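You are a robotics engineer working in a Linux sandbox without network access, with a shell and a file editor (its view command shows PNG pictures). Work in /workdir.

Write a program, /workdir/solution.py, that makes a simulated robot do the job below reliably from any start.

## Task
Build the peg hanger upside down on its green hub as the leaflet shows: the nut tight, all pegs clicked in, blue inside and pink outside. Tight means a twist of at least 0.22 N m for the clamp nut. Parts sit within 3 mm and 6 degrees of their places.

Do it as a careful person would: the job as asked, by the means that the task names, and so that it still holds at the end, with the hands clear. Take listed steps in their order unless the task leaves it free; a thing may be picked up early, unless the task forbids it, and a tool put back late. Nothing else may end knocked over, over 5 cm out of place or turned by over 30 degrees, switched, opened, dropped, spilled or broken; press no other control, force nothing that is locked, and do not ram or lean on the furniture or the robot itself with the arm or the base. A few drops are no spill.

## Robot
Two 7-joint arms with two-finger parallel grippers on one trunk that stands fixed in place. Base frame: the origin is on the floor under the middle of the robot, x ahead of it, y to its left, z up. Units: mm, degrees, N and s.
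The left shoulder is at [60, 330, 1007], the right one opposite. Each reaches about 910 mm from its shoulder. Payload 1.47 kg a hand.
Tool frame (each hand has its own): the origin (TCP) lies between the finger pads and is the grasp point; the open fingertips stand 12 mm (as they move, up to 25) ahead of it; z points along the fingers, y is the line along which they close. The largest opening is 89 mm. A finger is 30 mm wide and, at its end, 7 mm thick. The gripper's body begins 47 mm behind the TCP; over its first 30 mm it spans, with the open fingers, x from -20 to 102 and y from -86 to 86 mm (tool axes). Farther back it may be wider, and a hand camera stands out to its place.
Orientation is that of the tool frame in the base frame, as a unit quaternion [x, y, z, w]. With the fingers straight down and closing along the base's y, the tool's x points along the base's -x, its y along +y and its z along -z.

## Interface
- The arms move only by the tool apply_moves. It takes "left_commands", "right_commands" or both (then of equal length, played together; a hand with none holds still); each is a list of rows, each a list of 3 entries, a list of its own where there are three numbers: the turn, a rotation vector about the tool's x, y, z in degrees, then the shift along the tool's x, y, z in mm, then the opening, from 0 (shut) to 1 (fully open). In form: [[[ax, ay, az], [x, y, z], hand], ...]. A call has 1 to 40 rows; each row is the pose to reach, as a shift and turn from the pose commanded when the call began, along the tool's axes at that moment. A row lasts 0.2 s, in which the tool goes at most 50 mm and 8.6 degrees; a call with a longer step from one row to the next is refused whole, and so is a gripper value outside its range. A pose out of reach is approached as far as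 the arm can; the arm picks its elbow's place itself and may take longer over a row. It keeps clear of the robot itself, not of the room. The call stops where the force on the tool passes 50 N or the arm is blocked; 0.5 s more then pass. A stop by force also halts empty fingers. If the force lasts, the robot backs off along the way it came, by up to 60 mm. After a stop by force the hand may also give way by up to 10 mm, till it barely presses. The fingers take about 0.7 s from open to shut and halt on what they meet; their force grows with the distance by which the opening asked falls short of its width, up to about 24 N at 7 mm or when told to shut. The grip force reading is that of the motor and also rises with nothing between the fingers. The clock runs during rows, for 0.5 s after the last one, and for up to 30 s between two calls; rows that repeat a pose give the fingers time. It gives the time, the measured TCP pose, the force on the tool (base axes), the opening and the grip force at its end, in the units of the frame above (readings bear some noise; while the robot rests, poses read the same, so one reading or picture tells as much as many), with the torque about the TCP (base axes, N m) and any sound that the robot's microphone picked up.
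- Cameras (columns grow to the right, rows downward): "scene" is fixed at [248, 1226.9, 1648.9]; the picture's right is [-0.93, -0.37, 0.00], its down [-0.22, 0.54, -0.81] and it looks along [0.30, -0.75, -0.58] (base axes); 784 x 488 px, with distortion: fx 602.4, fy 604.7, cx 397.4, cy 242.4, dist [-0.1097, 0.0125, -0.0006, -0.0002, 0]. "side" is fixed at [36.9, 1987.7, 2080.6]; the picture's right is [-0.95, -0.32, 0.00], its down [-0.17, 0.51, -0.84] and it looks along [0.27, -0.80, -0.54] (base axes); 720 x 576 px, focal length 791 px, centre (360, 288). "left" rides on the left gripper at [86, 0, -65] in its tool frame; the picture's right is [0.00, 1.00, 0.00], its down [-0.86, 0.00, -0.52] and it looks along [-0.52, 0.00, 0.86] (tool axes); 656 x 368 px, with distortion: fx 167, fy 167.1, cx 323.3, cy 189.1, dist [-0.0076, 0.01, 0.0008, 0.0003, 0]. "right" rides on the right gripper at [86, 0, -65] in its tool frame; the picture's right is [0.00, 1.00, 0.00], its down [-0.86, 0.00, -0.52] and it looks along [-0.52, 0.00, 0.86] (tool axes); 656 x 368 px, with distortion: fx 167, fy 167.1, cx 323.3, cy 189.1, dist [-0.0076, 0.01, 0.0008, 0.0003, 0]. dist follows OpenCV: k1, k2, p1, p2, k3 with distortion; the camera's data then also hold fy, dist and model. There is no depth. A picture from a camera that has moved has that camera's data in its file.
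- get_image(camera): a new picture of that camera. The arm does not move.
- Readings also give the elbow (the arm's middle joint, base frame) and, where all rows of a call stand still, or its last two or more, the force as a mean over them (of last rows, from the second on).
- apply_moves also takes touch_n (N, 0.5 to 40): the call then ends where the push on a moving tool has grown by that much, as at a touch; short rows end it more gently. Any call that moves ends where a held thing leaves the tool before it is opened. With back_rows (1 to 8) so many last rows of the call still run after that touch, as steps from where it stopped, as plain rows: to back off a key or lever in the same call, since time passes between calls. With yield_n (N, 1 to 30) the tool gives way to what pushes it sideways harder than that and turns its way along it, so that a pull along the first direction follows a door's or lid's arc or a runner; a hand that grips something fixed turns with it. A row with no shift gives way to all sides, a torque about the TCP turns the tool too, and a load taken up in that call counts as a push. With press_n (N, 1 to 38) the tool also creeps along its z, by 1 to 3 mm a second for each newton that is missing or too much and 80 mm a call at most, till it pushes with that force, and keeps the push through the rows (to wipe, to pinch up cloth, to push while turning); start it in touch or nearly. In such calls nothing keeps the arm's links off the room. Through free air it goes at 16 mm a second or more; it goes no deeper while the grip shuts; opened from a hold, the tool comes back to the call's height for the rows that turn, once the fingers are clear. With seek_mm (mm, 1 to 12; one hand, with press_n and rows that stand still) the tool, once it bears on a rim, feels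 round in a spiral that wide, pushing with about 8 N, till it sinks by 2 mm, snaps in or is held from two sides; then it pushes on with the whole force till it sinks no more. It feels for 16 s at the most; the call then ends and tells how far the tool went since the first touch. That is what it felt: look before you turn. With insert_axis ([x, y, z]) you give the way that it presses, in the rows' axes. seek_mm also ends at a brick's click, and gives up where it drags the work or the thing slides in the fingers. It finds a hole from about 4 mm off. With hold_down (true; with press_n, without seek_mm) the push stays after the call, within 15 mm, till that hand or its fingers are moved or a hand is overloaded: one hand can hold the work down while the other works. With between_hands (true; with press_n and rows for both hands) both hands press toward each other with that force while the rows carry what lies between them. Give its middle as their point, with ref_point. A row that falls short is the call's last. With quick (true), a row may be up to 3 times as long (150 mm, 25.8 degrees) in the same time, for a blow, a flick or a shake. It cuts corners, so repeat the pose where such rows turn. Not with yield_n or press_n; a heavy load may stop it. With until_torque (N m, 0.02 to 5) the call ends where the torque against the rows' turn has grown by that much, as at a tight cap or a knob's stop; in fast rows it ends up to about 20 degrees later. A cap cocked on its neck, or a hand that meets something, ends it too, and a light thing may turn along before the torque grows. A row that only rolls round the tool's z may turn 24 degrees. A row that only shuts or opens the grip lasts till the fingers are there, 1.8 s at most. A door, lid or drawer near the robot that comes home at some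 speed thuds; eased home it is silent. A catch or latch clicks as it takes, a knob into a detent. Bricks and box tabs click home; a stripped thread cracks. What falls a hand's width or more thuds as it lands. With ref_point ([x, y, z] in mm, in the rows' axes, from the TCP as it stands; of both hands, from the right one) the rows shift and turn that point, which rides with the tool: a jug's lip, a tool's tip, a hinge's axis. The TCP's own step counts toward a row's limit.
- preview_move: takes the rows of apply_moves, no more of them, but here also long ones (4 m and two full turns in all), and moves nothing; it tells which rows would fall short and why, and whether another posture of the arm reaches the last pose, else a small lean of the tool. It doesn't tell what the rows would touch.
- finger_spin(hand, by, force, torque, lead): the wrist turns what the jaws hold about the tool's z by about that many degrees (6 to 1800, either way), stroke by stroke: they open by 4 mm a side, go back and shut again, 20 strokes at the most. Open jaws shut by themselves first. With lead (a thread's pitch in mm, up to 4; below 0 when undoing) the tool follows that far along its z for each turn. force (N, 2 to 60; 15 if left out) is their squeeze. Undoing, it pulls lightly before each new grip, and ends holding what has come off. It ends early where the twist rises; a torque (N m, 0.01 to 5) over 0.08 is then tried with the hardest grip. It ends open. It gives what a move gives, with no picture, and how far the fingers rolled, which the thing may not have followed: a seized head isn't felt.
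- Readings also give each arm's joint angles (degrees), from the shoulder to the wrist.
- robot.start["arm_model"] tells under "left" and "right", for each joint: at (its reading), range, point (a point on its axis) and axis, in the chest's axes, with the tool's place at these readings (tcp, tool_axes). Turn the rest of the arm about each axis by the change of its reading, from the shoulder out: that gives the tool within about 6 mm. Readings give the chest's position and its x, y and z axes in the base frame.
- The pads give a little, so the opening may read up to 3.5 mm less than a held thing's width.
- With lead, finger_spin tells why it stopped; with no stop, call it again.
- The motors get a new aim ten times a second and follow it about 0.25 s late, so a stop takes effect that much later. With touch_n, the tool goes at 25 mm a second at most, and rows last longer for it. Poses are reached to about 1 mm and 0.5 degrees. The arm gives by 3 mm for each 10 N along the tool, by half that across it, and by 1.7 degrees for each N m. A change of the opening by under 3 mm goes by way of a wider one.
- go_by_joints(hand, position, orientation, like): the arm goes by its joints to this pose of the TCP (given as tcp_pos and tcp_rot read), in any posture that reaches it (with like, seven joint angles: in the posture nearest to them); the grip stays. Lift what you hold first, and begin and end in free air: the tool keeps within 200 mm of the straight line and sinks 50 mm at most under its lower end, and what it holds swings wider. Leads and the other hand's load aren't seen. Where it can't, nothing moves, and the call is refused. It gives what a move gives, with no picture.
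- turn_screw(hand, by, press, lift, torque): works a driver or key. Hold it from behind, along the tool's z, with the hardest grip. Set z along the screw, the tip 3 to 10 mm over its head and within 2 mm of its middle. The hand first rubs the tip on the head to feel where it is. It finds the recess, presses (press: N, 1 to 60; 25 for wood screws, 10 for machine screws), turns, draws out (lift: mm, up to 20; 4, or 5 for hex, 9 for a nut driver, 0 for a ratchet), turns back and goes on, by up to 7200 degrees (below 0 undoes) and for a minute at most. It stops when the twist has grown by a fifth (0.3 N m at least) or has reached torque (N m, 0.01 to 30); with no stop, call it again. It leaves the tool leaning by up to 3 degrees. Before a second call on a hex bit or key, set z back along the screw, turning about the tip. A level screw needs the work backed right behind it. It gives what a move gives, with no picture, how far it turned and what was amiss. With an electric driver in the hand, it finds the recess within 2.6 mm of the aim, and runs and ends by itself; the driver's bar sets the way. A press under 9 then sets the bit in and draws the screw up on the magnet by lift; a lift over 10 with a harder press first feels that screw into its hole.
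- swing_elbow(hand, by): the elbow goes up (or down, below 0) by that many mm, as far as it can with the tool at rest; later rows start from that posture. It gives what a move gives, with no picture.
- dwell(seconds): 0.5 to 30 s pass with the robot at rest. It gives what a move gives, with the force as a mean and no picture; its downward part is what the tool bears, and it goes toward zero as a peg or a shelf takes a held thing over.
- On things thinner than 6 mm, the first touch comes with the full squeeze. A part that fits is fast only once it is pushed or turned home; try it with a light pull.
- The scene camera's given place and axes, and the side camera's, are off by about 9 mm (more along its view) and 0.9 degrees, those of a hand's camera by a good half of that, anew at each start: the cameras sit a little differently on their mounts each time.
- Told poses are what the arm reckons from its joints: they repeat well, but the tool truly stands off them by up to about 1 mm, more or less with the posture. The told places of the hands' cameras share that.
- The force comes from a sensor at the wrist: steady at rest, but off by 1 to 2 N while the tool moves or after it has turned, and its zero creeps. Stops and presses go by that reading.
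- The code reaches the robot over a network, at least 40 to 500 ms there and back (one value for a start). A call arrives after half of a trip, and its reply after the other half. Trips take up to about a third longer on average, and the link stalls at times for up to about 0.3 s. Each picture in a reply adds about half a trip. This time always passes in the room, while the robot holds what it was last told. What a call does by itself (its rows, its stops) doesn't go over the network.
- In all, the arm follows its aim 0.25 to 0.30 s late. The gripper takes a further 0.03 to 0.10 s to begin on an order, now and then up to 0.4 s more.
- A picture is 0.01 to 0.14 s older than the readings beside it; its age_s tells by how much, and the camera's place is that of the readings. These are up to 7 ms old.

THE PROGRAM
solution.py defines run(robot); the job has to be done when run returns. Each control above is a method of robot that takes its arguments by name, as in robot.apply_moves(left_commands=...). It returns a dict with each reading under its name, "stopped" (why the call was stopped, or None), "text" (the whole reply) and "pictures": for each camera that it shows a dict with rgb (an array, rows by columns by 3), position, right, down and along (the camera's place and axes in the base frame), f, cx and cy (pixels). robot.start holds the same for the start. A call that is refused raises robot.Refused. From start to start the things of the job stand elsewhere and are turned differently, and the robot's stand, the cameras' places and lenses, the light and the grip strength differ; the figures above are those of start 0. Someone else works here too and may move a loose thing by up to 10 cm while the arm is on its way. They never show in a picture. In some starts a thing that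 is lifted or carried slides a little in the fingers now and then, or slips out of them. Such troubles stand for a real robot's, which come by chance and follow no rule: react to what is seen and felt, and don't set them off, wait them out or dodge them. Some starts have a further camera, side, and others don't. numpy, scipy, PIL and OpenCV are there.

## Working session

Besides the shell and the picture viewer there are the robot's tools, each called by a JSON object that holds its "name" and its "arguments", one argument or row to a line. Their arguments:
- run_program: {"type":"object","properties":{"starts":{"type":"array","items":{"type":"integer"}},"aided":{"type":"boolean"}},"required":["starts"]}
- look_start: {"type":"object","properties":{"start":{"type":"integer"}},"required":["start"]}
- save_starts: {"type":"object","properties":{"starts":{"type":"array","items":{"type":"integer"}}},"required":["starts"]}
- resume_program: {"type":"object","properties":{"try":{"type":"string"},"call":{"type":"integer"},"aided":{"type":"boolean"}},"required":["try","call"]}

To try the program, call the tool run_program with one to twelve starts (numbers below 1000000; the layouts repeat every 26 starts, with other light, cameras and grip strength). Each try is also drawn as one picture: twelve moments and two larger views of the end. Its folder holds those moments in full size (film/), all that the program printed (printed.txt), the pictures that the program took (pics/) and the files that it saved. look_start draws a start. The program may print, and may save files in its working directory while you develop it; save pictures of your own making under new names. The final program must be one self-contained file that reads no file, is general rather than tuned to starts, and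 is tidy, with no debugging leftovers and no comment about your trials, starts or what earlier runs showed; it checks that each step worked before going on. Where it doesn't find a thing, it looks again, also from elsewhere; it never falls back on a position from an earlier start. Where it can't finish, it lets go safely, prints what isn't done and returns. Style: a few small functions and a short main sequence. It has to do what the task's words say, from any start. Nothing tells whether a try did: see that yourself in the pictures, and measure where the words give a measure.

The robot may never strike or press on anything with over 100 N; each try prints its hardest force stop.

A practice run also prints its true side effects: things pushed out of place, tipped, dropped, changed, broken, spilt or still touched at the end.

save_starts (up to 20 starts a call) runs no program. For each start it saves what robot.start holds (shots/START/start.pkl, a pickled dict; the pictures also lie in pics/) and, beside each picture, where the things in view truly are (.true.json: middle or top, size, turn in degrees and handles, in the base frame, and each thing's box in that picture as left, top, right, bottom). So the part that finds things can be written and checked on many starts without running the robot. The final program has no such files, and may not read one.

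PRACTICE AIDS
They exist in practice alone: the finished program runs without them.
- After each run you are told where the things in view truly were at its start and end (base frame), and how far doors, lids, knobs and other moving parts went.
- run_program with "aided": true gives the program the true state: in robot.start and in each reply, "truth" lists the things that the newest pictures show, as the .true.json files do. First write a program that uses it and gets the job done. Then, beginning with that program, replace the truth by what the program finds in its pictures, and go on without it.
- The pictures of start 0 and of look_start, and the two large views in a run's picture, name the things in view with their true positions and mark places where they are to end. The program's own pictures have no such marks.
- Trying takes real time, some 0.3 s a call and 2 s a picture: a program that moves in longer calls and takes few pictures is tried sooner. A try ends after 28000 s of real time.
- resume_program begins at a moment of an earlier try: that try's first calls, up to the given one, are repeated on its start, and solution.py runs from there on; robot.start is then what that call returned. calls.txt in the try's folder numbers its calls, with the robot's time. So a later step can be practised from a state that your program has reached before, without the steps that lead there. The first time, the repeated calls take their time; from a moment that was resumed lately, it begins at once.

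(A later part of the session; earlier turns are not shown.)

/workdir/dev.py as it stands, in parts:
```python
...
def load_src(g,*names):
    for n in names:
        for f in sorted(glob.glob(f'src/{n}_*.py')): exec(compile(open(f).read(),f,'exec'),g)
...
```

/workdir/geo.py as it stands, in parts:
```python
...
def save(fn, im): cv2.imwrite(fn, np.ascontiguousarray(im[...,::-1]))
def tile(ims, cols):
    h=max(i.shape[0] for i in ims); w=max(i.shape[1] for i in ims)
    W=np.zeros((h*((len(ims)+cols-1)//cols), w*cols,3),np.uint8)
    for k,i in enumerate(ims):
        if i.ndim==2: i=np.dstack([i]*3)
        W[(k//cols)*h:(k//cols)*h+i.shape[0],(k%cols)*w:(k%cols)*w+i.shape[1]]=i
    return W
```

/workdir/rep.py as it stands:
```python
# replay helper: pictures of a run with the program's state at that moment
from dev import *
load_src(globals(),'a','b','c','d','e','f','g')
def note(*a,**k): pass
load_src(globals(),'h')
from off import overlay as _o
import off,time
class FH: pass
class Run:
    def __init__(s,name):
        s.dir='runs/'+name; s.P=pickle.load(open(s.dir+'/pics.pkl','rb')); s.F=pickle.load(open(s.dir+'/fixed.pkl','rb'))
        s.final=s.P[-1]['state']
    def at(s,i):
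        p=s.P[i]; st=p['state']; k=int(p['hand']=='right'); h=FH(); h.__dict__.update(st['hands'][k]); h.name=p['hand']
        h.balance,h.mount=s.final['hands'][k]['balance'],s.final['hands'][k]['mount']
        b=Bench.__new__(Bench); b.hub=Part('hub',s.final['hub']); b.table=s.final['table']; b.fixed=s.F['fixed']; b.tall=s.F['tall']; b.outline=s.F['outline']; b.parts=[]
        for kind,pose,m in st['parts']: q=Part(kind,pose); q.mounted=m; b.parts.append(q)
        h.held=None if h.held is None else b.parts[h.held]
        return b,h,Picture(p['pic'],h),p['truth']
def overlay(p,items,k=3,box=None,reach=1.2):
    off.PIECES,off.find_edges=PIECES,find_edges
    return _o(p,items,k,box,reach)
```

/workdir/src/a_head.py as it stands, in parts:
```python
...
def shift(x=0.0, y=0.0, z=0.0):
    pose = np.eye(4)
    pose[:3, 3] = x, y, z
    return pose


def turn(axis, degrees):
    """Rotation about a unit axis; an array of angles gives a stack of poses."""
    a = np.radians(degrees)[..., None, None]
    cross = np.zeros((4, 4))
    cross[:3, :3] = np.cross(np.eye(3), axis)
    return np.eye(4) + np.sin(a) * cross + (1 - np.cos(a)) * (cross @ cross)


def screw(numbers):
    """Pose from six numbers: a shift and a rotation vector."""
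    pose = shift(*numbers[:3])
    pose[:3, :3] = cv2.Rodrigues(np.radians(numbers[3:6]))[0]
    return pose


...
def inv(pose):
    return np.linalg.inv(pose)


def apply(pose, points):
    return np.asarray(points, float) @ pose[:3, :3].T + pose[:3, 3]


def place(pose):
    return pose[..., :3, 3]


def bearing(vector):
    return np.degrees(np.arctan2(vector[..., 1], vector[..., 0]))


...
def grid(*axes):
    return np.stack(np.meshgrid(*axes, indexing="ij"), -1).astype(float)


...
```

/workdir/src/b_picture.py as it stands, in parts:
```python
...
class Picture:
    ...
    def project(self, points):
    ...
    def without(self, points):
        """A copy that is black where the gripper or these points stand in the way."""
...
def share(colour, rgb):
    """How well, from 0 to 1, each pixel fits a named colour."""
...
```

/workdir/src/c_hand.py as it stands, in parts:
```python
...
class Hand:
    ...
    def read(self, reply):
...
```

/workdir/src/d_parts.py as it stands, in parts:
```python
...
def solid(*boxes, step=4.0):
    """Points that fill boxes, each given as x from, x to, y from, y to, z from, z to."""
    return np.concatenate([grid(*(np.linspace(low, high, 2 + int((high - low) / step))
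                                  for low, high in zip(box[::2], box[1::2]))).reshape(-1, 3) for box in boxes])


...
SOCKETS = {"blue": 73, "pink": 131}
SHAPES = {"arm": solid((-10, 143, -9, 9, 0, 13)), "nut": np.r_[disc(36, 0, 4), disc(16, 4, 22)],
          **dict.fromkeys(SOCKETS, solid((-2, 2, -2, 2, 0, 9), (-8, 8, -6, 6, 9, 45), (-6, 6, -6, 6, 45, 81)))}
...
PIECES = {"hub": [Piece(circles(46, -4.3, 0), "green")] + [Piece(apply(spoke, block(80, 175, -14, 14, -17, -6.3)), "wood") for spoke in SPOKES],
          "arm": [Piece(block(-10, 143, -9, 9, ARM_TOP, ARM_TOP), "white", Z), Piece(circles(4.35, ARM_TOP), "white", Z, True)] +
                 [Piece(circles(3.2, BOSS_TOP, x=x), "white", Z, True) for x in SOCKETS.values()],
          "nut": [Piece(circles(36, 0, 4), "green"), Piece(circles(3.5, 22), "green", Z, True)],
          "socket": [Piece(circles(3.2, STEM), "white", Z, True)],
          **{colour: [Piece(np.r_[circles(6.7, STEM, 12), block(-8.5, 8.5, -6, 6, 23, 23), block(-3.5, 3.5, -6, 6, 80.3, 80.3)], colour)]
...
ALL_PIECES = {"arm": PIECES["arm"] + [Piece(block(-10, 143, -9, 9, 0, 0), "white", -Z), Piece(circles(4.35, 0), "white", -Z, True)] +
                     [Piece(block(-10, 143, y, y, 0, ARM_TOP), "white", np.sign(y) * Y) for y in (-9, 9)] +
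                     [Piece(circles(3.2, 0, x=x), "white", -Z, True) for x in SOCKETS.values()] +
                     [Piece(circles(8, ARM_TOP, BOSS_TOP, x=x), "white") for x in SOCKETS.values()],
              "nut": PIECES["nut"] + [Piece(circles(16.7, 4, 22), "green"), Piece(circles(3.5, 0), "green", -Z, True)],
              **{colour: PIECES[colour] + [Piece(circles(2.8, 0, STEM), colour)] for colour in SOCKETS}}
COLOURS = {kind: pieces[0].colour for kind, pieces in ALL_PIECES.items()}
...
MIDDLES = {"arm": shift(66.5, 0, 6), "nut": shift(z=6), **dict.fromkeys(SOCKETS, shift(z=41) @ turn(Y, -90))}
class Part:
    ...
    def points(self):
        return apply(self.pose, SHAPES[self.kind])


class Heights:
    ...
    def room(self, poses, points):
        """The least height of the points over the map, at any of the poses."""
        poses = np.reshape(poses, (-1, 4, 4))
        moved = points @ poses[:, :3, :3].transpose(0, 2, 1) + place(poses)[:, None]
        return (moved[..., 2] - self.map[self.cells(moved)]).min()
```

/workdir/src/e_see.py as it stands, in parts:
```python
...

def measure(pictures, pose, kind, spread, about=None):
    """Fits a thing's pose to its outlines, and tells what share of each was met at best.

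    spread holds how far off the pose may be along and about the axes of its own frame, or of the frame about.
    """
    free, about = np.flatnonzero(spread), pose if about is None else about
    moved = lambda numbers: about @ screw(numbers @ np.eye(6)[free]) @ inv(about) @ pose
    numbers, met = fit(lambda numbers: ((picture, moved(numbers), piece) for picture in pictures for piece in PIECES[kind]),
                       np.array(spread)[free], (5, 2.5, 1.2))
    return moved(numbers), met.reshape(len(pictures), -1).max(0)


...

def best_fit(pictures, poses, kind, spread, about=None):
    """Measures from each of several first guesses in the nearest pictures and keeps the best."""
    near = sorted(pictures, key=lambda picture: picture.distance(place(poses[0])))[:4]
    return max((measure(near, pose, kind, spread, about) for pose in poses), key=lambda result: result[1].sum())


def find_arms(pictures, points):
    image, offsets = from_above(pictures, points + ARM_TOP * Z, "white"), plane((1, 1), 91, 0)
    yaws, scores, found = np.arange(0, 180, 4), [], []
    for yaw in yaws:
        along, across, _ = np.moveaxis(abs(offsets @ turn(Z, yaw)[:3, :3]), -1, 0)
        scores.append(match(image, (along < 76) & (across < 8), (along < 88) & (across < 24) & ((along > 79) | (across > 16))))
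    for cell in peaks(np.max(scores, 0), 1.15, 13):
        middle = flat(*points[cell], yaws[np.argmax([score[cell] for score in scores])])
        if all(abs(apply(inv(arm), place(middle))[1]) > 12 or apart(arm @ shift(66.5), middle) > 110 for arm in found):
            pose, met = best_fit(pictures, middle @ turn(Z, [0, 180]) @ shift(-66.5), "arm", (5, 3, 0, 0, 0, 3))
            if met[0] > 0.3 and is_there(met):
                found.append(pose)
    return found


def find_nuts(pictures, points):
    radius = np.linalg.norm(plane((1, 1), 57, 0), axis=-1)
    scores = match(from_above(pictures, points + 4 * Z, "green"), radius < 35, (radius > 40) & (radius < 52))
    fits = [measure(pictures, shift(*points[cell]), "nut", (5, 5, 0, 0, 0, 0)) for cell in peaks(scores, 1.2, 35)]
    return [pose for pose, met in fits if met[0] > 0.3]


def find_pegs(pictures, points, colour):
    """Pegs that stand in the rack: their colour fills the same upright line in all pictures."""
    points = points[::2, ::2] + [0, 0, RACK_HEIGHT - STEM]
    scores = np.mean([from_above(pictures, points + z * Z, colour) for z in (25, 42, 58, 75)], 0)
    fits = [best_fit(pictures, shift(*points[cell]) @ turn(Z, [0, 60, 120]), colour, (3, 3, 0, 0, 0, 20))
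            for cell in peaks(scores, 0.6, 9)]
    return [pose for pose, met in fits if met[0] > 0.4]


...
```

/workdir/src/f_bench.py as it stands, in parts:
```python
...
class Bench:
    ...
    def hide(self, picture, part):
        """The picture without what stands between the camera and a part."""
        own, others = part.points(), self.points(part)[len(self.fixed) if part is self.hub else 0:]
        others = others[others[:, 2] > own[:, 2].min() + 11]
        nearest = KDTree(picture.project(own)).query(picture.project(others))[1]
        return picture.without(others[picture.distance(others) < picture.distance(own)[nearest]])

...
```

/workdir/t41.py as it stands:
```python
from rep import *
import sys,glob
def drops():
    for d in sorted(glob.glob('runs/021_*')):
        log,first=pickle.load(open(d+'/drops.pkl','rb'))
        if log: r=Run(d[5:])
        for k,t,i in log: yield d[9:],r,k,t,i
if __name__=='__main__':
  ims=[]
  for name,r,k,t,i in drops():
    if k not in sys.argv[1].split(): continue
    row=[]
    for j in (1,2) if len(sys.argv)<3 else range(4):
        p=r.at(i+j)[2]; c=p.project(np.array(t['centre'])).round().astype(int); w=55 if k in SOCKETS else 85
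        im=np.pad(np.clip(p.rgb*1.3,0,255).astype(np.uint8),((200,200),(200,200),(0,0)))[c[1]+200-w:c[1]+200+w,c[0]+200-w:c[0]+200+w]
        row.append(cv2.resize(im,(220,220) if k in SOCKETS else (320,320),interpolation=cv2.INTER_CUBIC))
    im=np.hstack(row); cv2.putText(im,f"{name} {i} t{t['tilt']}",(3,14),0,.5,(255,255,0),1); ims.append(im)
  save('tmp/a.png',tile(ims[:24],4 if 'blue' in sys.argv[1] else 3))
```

View /workdir/tmp/a.png

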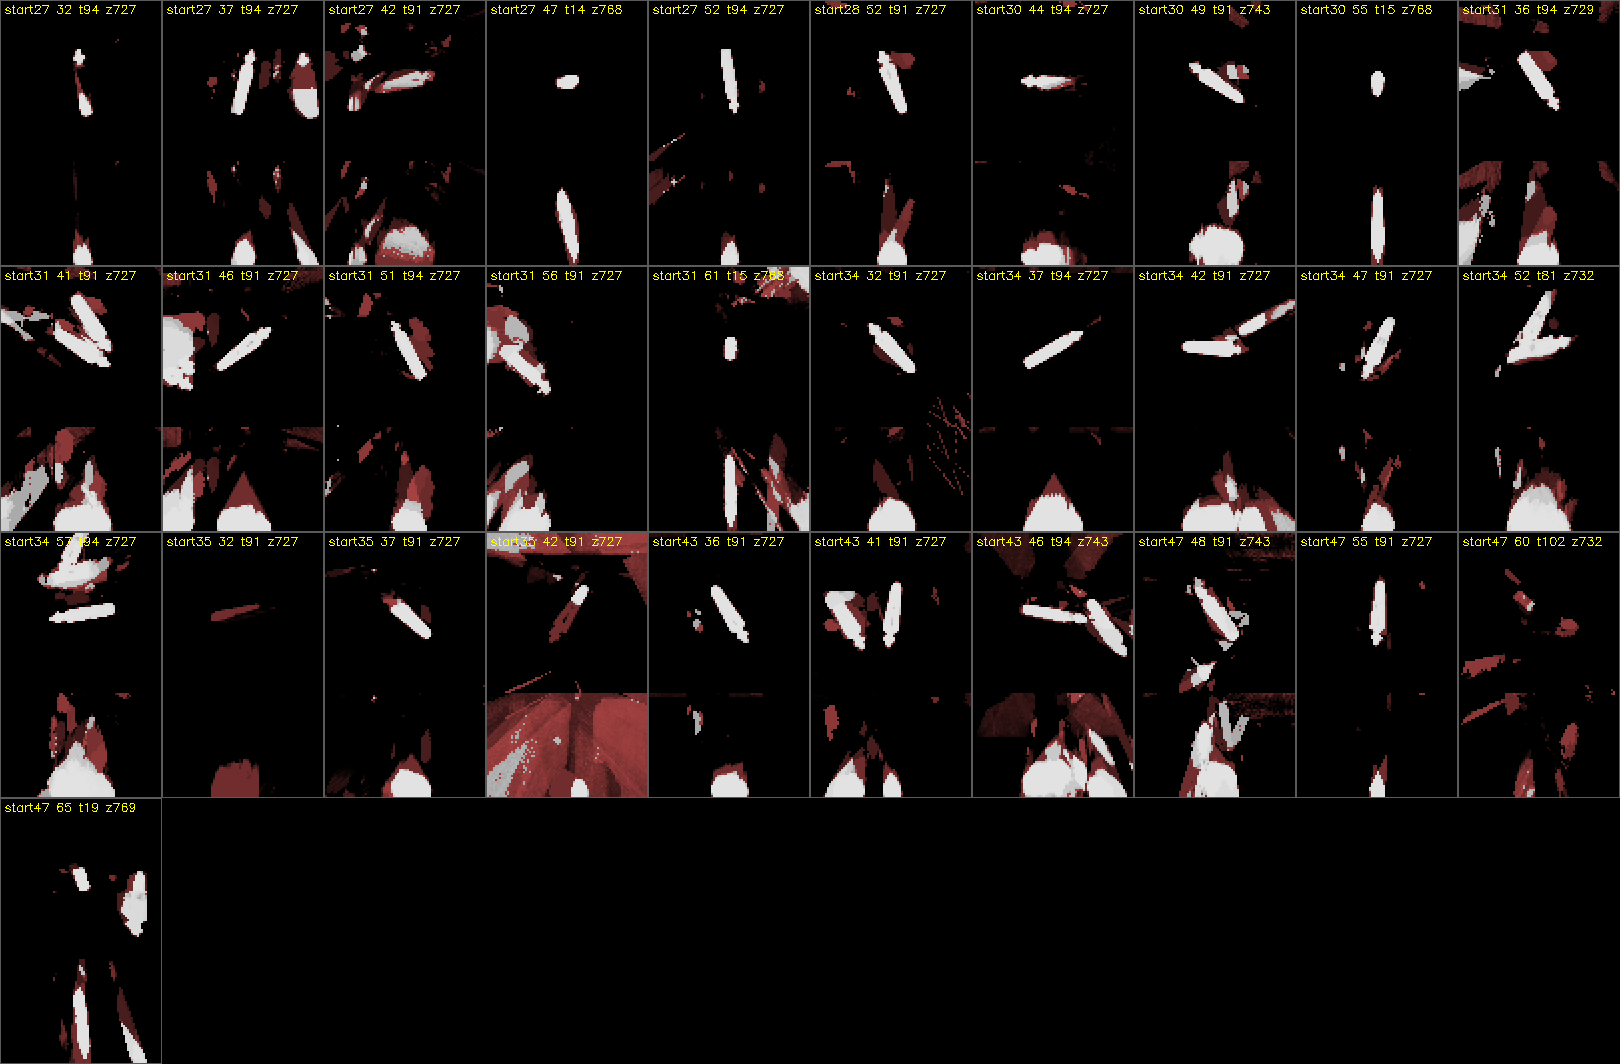

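```bash
cd /workdir; export OMP_NUM_THREADS=1; python - <<'EOF'
s=open('src/e_see.py').read()
s=s.replace('''def measure(pictures, pose, kind, spread, about=None):
    """Fits a thing's pose to its outlines, and tells what share of each was met at best.
''','''def measure(pictures, pose, pieces, spread, about=None):
    """Fits a thing's pose to its pieces' outlines, and tells what share of each was met at best.
''')
s=s.replace("for piece in PIECES[kind]),","for piece in pieces),")
s=s.replace("def best_fit(pictures, poses, kind, spread, about=None):","def best_fit(pictures, poses, pieces, spread, about=None):").replace("measure(near, pose, kind, spread, about)","measure(near, pose, pieces, spread, about)")
s=s.replace('''@ shift(-66.5), "arm",''','''@ shift(-66.5), PIECES["arm"],''').replace('''shift(*points[cell]), "nut",''','''shift(*points[cell]), PIECES["nut"],''').replace("[0, 60, 120]), colour,","[0, 60, 120]), PIECES[colour],")
open('src/e_see.py','w').write(s)
s=open('src/a_head.py').read()
s=s.replace('''    """Pose from six numbers: a shift and a rotation vector."""
    pose = shift(*numbers[:3])
    pose[:3, :3] = cv2.Rodrigues(np.radians(numbers[3:6]))[0]
    return pose
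''','''    """Pose from six numbers, a shift and a rotation vector; rows of them give a stack of poses."""
    pose = np.tile(np.eye(4), numbers.shape[:-1] + (1, 1))
    pose[..., :3, 3], pose[..., :3, :3] = numbers[..., :3], Rotation.from_rotvec(numbers[..., 3:6], degrees=True).as_matrix()
    return pose
''')
s=s.replace('''    return np.asarray(points, float) @ pose[:3, :3].T + pose[:3, 3]
''','''    """Points moved by a pose, or by each of a stack of poses."""
    return np.asarray(points, float) @ pose[..., :3, :3].swapaxes(-1, -2) + (place(pose)[:, None] if pose.ndim > 2 else place(pose))
''')
open('src/a_head.py','w').write(s)
EOF
cat > src/e2_stray.py <<'EOF'


def carve(pictures, points, colour):
    """At each point, from -1 where the pictures look through it at the table to 1 where all of them show the colour."""
    total, weights = 0, 0.5
    for picture in pictures:
        miss = share("table", picture.rgb)
        hit = share(colour, picture.rgb) * (1 - miss)
        votes = np.dstack([hit - miss, np.maximum(hit + miss, 0.4 * (picture.rgb.max(-1) > 1))])
        pixels = picture.project(points).astype(np.float32).reshape(len(points), -1, 2)
        vote, weight = np.moveaxis(cv2.remap(votes, pixels, None, cv2.INTER_LINEAR), -1, 0)
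        total, weights = total + vote, weights + weight
    return (total / weights).reshape(points.shape[:-1])


def search(filled, points, kind):
    """The pose at which a part best fills a carved grid with nothing round it, by rounds of random trials; and its score."""
    random, shape, low, cell = np.random.default_rng(0), apply(inv(MIDDLES[kind]), SHAPES[kind]), points[0, 0, 0], np.ptp(points[:2, 0, 0, 0])
    around = solid(np.c_[shape.min(0) - 9, shape.max(0) + 9].ravel())
    gaps = KDTree(shape).query(around)[0]
    inside, around = random.choice(shape, 90), random.choice(around[(gaps > 6) & (gaps < 10)], 60)
    weights = np.maximum(filled.ravel(), 0.01).astype(float) ** 8
    poses = screw(np.c_[random.choice(points.reshape(-1, 3), 8000, p=weights / weights.sum()), random.normal(0, 180, (8000, 3))])
    for size in (12, 9, 7, 5, 4, 3, 2, 1.5, 1, 0.7):
        poses[:, 2, 3] += np.maximum(low[2] - apply(poses, inside)[..., 2].min(1), 0)
        cover, spill = (ndimage.map_coordinates(filled, (apply(poses, sample) - low).T / cell, order=1).mean(0) for sample in (inside, around))
        scores = cover - 0.5 * np.maximum(spill, 0) - (poses[:, 2, 3] - low[2]) / 1000
        best = poses[np.argsort(-scores)[:int(12 * size)]]
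        poses = np.r_[best, random.choice(best, 2500) @ screw(random.normal(0, size, (2500, 6)) * [1, 0.4, 0.4, 3, 1, 1])]
    return best[0] @ inv(MIDDLES[kind]), scores.max()


def turned_over(pose, kind):
    """The poses in which a part fills nearly the same room."""
    return np.array([pose @ MIDDLES[kind] @ turn(Z, end) @ turn(X, roll) @ inv(MIDDLES[kind])
                     for end in (0, 180)[:1 + (kind != "nut")] for roll in ROLLS[kind]])


ROLLS = {"arm": (0, 90, 180, 270), "nut": (0, 180), **dict.fromkeys(SOCKETS, (0, 60, 120))}
EOF
cat > t45.py <<'EOF'
# stray search + fit on the drop data
from t41 import *
import rep
load_src(globals(),'e2')
CEN={'arm':(66.5,0,7),'nut':(0,0,11)}
def err(pose,k,t):
    c=apply(pose,CEN.get(k,(0,0,40.3))); return f"{(c-t['centre']).round(1)} tilt {np.degrees(np.arccos(pose[2,2])):.0f}/{t['tilt']} yaw {bearing(pose[:3,0]):.0f}/{t['yaw']:.0f}"
def close(r,k,t,i):
    A=[r.at(i+j) for j in range(4)]; b=A[0][0]; c=np.array(t['centre'])+[5,-5,0]
    known=np.concatenate([p.points() for p in b.parts if p.kind==k]+[np.zeros((0,3))]+([apply(b.hub.pose,SHAPES['hub'])] if k=='nut' else []))
    P=[a[2].without(known) for a in A]
    pts=grid(c[0]+np.arange(-100,100,2.5),c[1]+np.arange(-100,100,2.5),b.table+np.arange(0,130,2.5))
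    s=carve(P,pts,COLOURS[k])
    return b,A,search(s,pts,k)
if __name__=='__main__':
  ims=[]
  for name,r,k,t,i in drops():
    if k not in sys.argv[1].split(): continue
    t0=time.time(); b,A,(pose,sc)=close(r,k,t,i); t1=time.time()
    part=Part(k,pose); P=[b.hide(a[2],part) for a in A]
    fits=sorted((measure(P,q,ALL_PIECES[k],(4,4,4,15,4,4),pose@MIDDLES[k]) for q in turned_over(pose,k)),key=lambda f:-f[1].sum())
    seen,met=fits[0]
    print(name[5:],i,f"{sc:.2f}",(apply(pose,CEN.get(k,(0,0,40.3)))-t['centre']).round(),'|',err(seen,k,t),met.round(1) if k!='arm' else '',np.round([f[1].sum() for f in fits[:3]],1),f"{t1-t0:.0f}+{time.time()-t1:.0f}s",flush=True)
    rep.PIECES['x']=ALL_PIECES[k]
    ims.append(np.vstack([overlay(P[j],[(seen,'x')],2,90 if k in SOCKETS else 150) for j in (1,2)])); cv2.putText(ims[-1],f"{name[5:]} {i}",(3,12),0,.4,(255,255,0),1)
  save('tmp/a.png',tile(ims[:32],8 if k in SOCKETS else 6))
EOF
sed -i "s/load_src(globals(),'a','b','c','d','e','f','g')/load_src(globals(),'a','b','c','d','e','e2','f','g')/" rep.py; python t45.py "blue pink"
```

```text
27 32 0.25 [-0. -0.  3.] | [-1.1  0.7  1.5] tilt 94/94 yaw 101/8 [0.7 0.7] [1.3 1.3 1.2] 1+1s
27 37 0.75 [-1.  0.  1.] | [-0.3  0.3  2. ] tilt 94/94 yaw -165/167 [0.7 0.6] [1.3 1.3 1.2] 1+1s
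27 42 0.33 [-1. -4. 11.] | [-0.7  0.9  5.2] tilt 85/91 yaw -164/15 [0.8 0.7] [1.5 1.5 1.3] 1+1s
27 47 0.60 [1. 0. 1.] | [0.6 0.1 1. ] tilt 173/14 yaw -88/-4 [0. 0.] [0. 0. 0.] 1+0s
27 52 0.62 [-0. -1.  2.] | [-0.6  0.4  1.4] tilt 93/94 yaw 27/-171 [0.8 0.8] [1.6 1.4 1.3] 1+1s
28 52 0.76 [-1.  0.  1.] | [-0.4 -0.1  1.4] tilt 91/91 yaw 110/-70 [0.9 0.8] [1.7 1.6 1.4] 1+1s
30 44 0.47 [-1. -3.  3.] | [ 1.7 -0.2  0.6] tilt 95/94 yaw -4/-93 [0.8 0.8] [1.5 1.5 1.5] 1+1s
30 49 0.67 [ 2.  2. -1.] | [0.9 0.3 1.7] tilt 93/91 yaw -81/-35 [0.7 0.8] [1.5 1.4 1.4] 1+1s
30 55 0.70 [2. 0. 0.] | [2.3 0.1 0.1] tilt 174/15 yaw -11/-101 [0. 0.] [0. 0. 0.] 1+0s
31 36 0.80 [0. 0. 0.] | [ 0.5 -0.1  1.5] tilt 91/94 yaw -54/114 [0.9 0.8] [1.6 1.6 1.5] 1+1s
31 41 0.80 [-30.  13.   2.] | [-29.8  12.9   2.8] tilt 93/91 yaw -55/-33 [0.8 0.8] [1.6 1.5 1.5] 1+1s
31 46 0.78 [ 10. -84.   4.] | [ 10.  -83.2   2.8] tilt 85/91 yaw 107/38 [0.3 0.5] [0.8 0.7 0.7] 1+1s
31 51 0.72 [3. 2. 2.] | [ 1.8  1.5 -0.1] tilt 81/94 yaw 178/-152 [0.5 0.5] [1.  0.7 0.6] 1+1s
31 56 0.74 [ 27. -52.   2.] | [ 27.7 -51.    1.4] tilt 92/91 yaw -43/38 [0.9 0.6] [1.5 1.4 1.4] 1+1s
31 61 0.61 [1. 1. 4.] | [ 3.7 -1.8  5.6] tilt 171/15 yaw -55/-7 [0.1 0.1] [0.1 0.1 0.1] 1+0s
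34 32 0.76 [-0. -1.  1.] | [ 0.3 -1.1  0.2] tilt 92/91 yaw 133/133 [0.8 0.7] [1.5 1.4 1.4] 1+1s
34 37 0.77 [0. 0. 1.] | [-0.3  0.2  1.7] tilt 93/94 yaw 98/-60 [0.8 0.7] [1.5 1.2 1.1] 1+1s
34 42 0.71 [-0. -5.  2.] | [-0.5 -0.8  2.4] tilt 87/91 yaw 176/-3 [0.8 0.6] [1.3 1.2 1.2] 1+1s
34 47 0.69 [ 3. -1.  1.] | [ 1.1 -0.7  1.9] tilt 88/91 yaw -114/66 [0.9 0.6] [1.5 1.1 0.9] 1+1s
34 52 0.80 [-21. -12.  -4.] | [-17.  -13.   -1.8] tilt 92/81 yaw 68/-159 [0.3 0.5] [0.8 0.8 0.7] 1+1s
34 57 0.74 [-51.  -7.   4.] | [-51.5  -5.4   5.1] tilt 81/94 yaw 22/-81 [0.4 0.4] [0.8 0.7 0.7] 1+1s
35 32 0.11 [-3. -3.  5.] | [0.5 0.4 0.2] tilt 87/91 yaw -172/7 [0.7 0.6] [1.2 1.2 0.9] 1+1s
35 37 0.60 [3. 2. 2.] | [ 0.  -0.9  1.5] tilt 91/91 yaw -43/-42 [0.7 0.6] [1.3 1.2 1.2] 1+1s
35 42 0.50 [-89. -71.  32.] | [-88.7 -70.8  31.8] tilt 129/91 yaw -92/-122 [0. 0.] [0. 0. 0.] 1+0s
43 36 0.75 [ 1. -0.  1.] | [0.7 0.5 2.5] tilt 89/91 yaw -60/-59 [0.6 0.8] [1.4 1.3 1.3] 1+1s
43 41 0.73 [-1.  1.  1.] | [1.2 0.6 1.9] tilt 89/91 yaw -98/82 [0.8 0.7] [1.5 1.4 1.4] 1+1s
43 46 0.74 [ 16.  65. -14.] | [ 16.1  65.2 -10.5] tilt 84/94 yaw 120/79 [0.6 0.6] [1.2 1.1 1. ] 1+1s
47 48 0.69 [-4. -1. -5.] | [-0.4 -0.3  1.1] tilt 90/91 yaw -54/-55 [0.7 0.2] [0.9 0.8 0.7] 1+1s
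47 55 0.60 [-2. -0.  4.] | [-0.8  0.5  1.5] tilt 89/91 yaw -95/-95 [0.8 0.7] [1.4 1.4 1.2] 1+1s
47 60 -0.03 [124. -41.  15.] | [124.2 -41.4  14.8] tilt 50/102 yaw -77/48 [0. 0.] [0. 0. 0.] 0+0s
47 65 0.59 [ 0. -1. -1.] | [ 0.2 -0.6 -0.6] tilt 169/19 yaw -162/-5 [0. 0.] [0. 0. 0.] 1+0s
```

```bash
cd /workdir && ls && wc -l src/*.py old/v2/*.py
```

```text
__pycache__
build.sh
dev.py
geo.py
kin.py
lib0.py
mkstate.py
mont.py
off.py
old
pics
rep.py
runs
shots
solution.py
src
start0
t1.py
t10.py
t11.py
t12.py
t13.py
t14.py
t15.py
t16.py
t17.py
t18.py
t19.py
t2.py
t20.py
t21.py
t22.py
t23.py
t24.py
t25.py
t26.py
t27.py
t28.py
t29.py
t3.py
t30.py
t31.py
t32.py
t33.py
t34.py
t35.py
t36.py
t37.py
t38.py
t39.py
t4.py
t40.py
t41.py
t42.py
t43.py
t44.py
t45.py
t5.py
t6.py
t7.py
t8.py
t9.py
tmp
    83 src/a_head.py
   136 src/b_picture.py
   132 src/c_hand.py
    99 src/d_parts.py
    39 src/e2_stray.py
   139 src/e_see.py
   124 src/f_bench.py
   144 src/g_plan.py
   258 src/h_steps.py
    82 old/v2/a_head.py
   134 old/v2/b_picture.py
   132 old/v2/c_hand.py
    89 old/v2/d_parts.py
   139 old/v2/e_see.py
   124 old/v2/f_bench.py
   144 old/v2/g_plan.py
   258 old/v2/h_steps.py
  2256 total
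```

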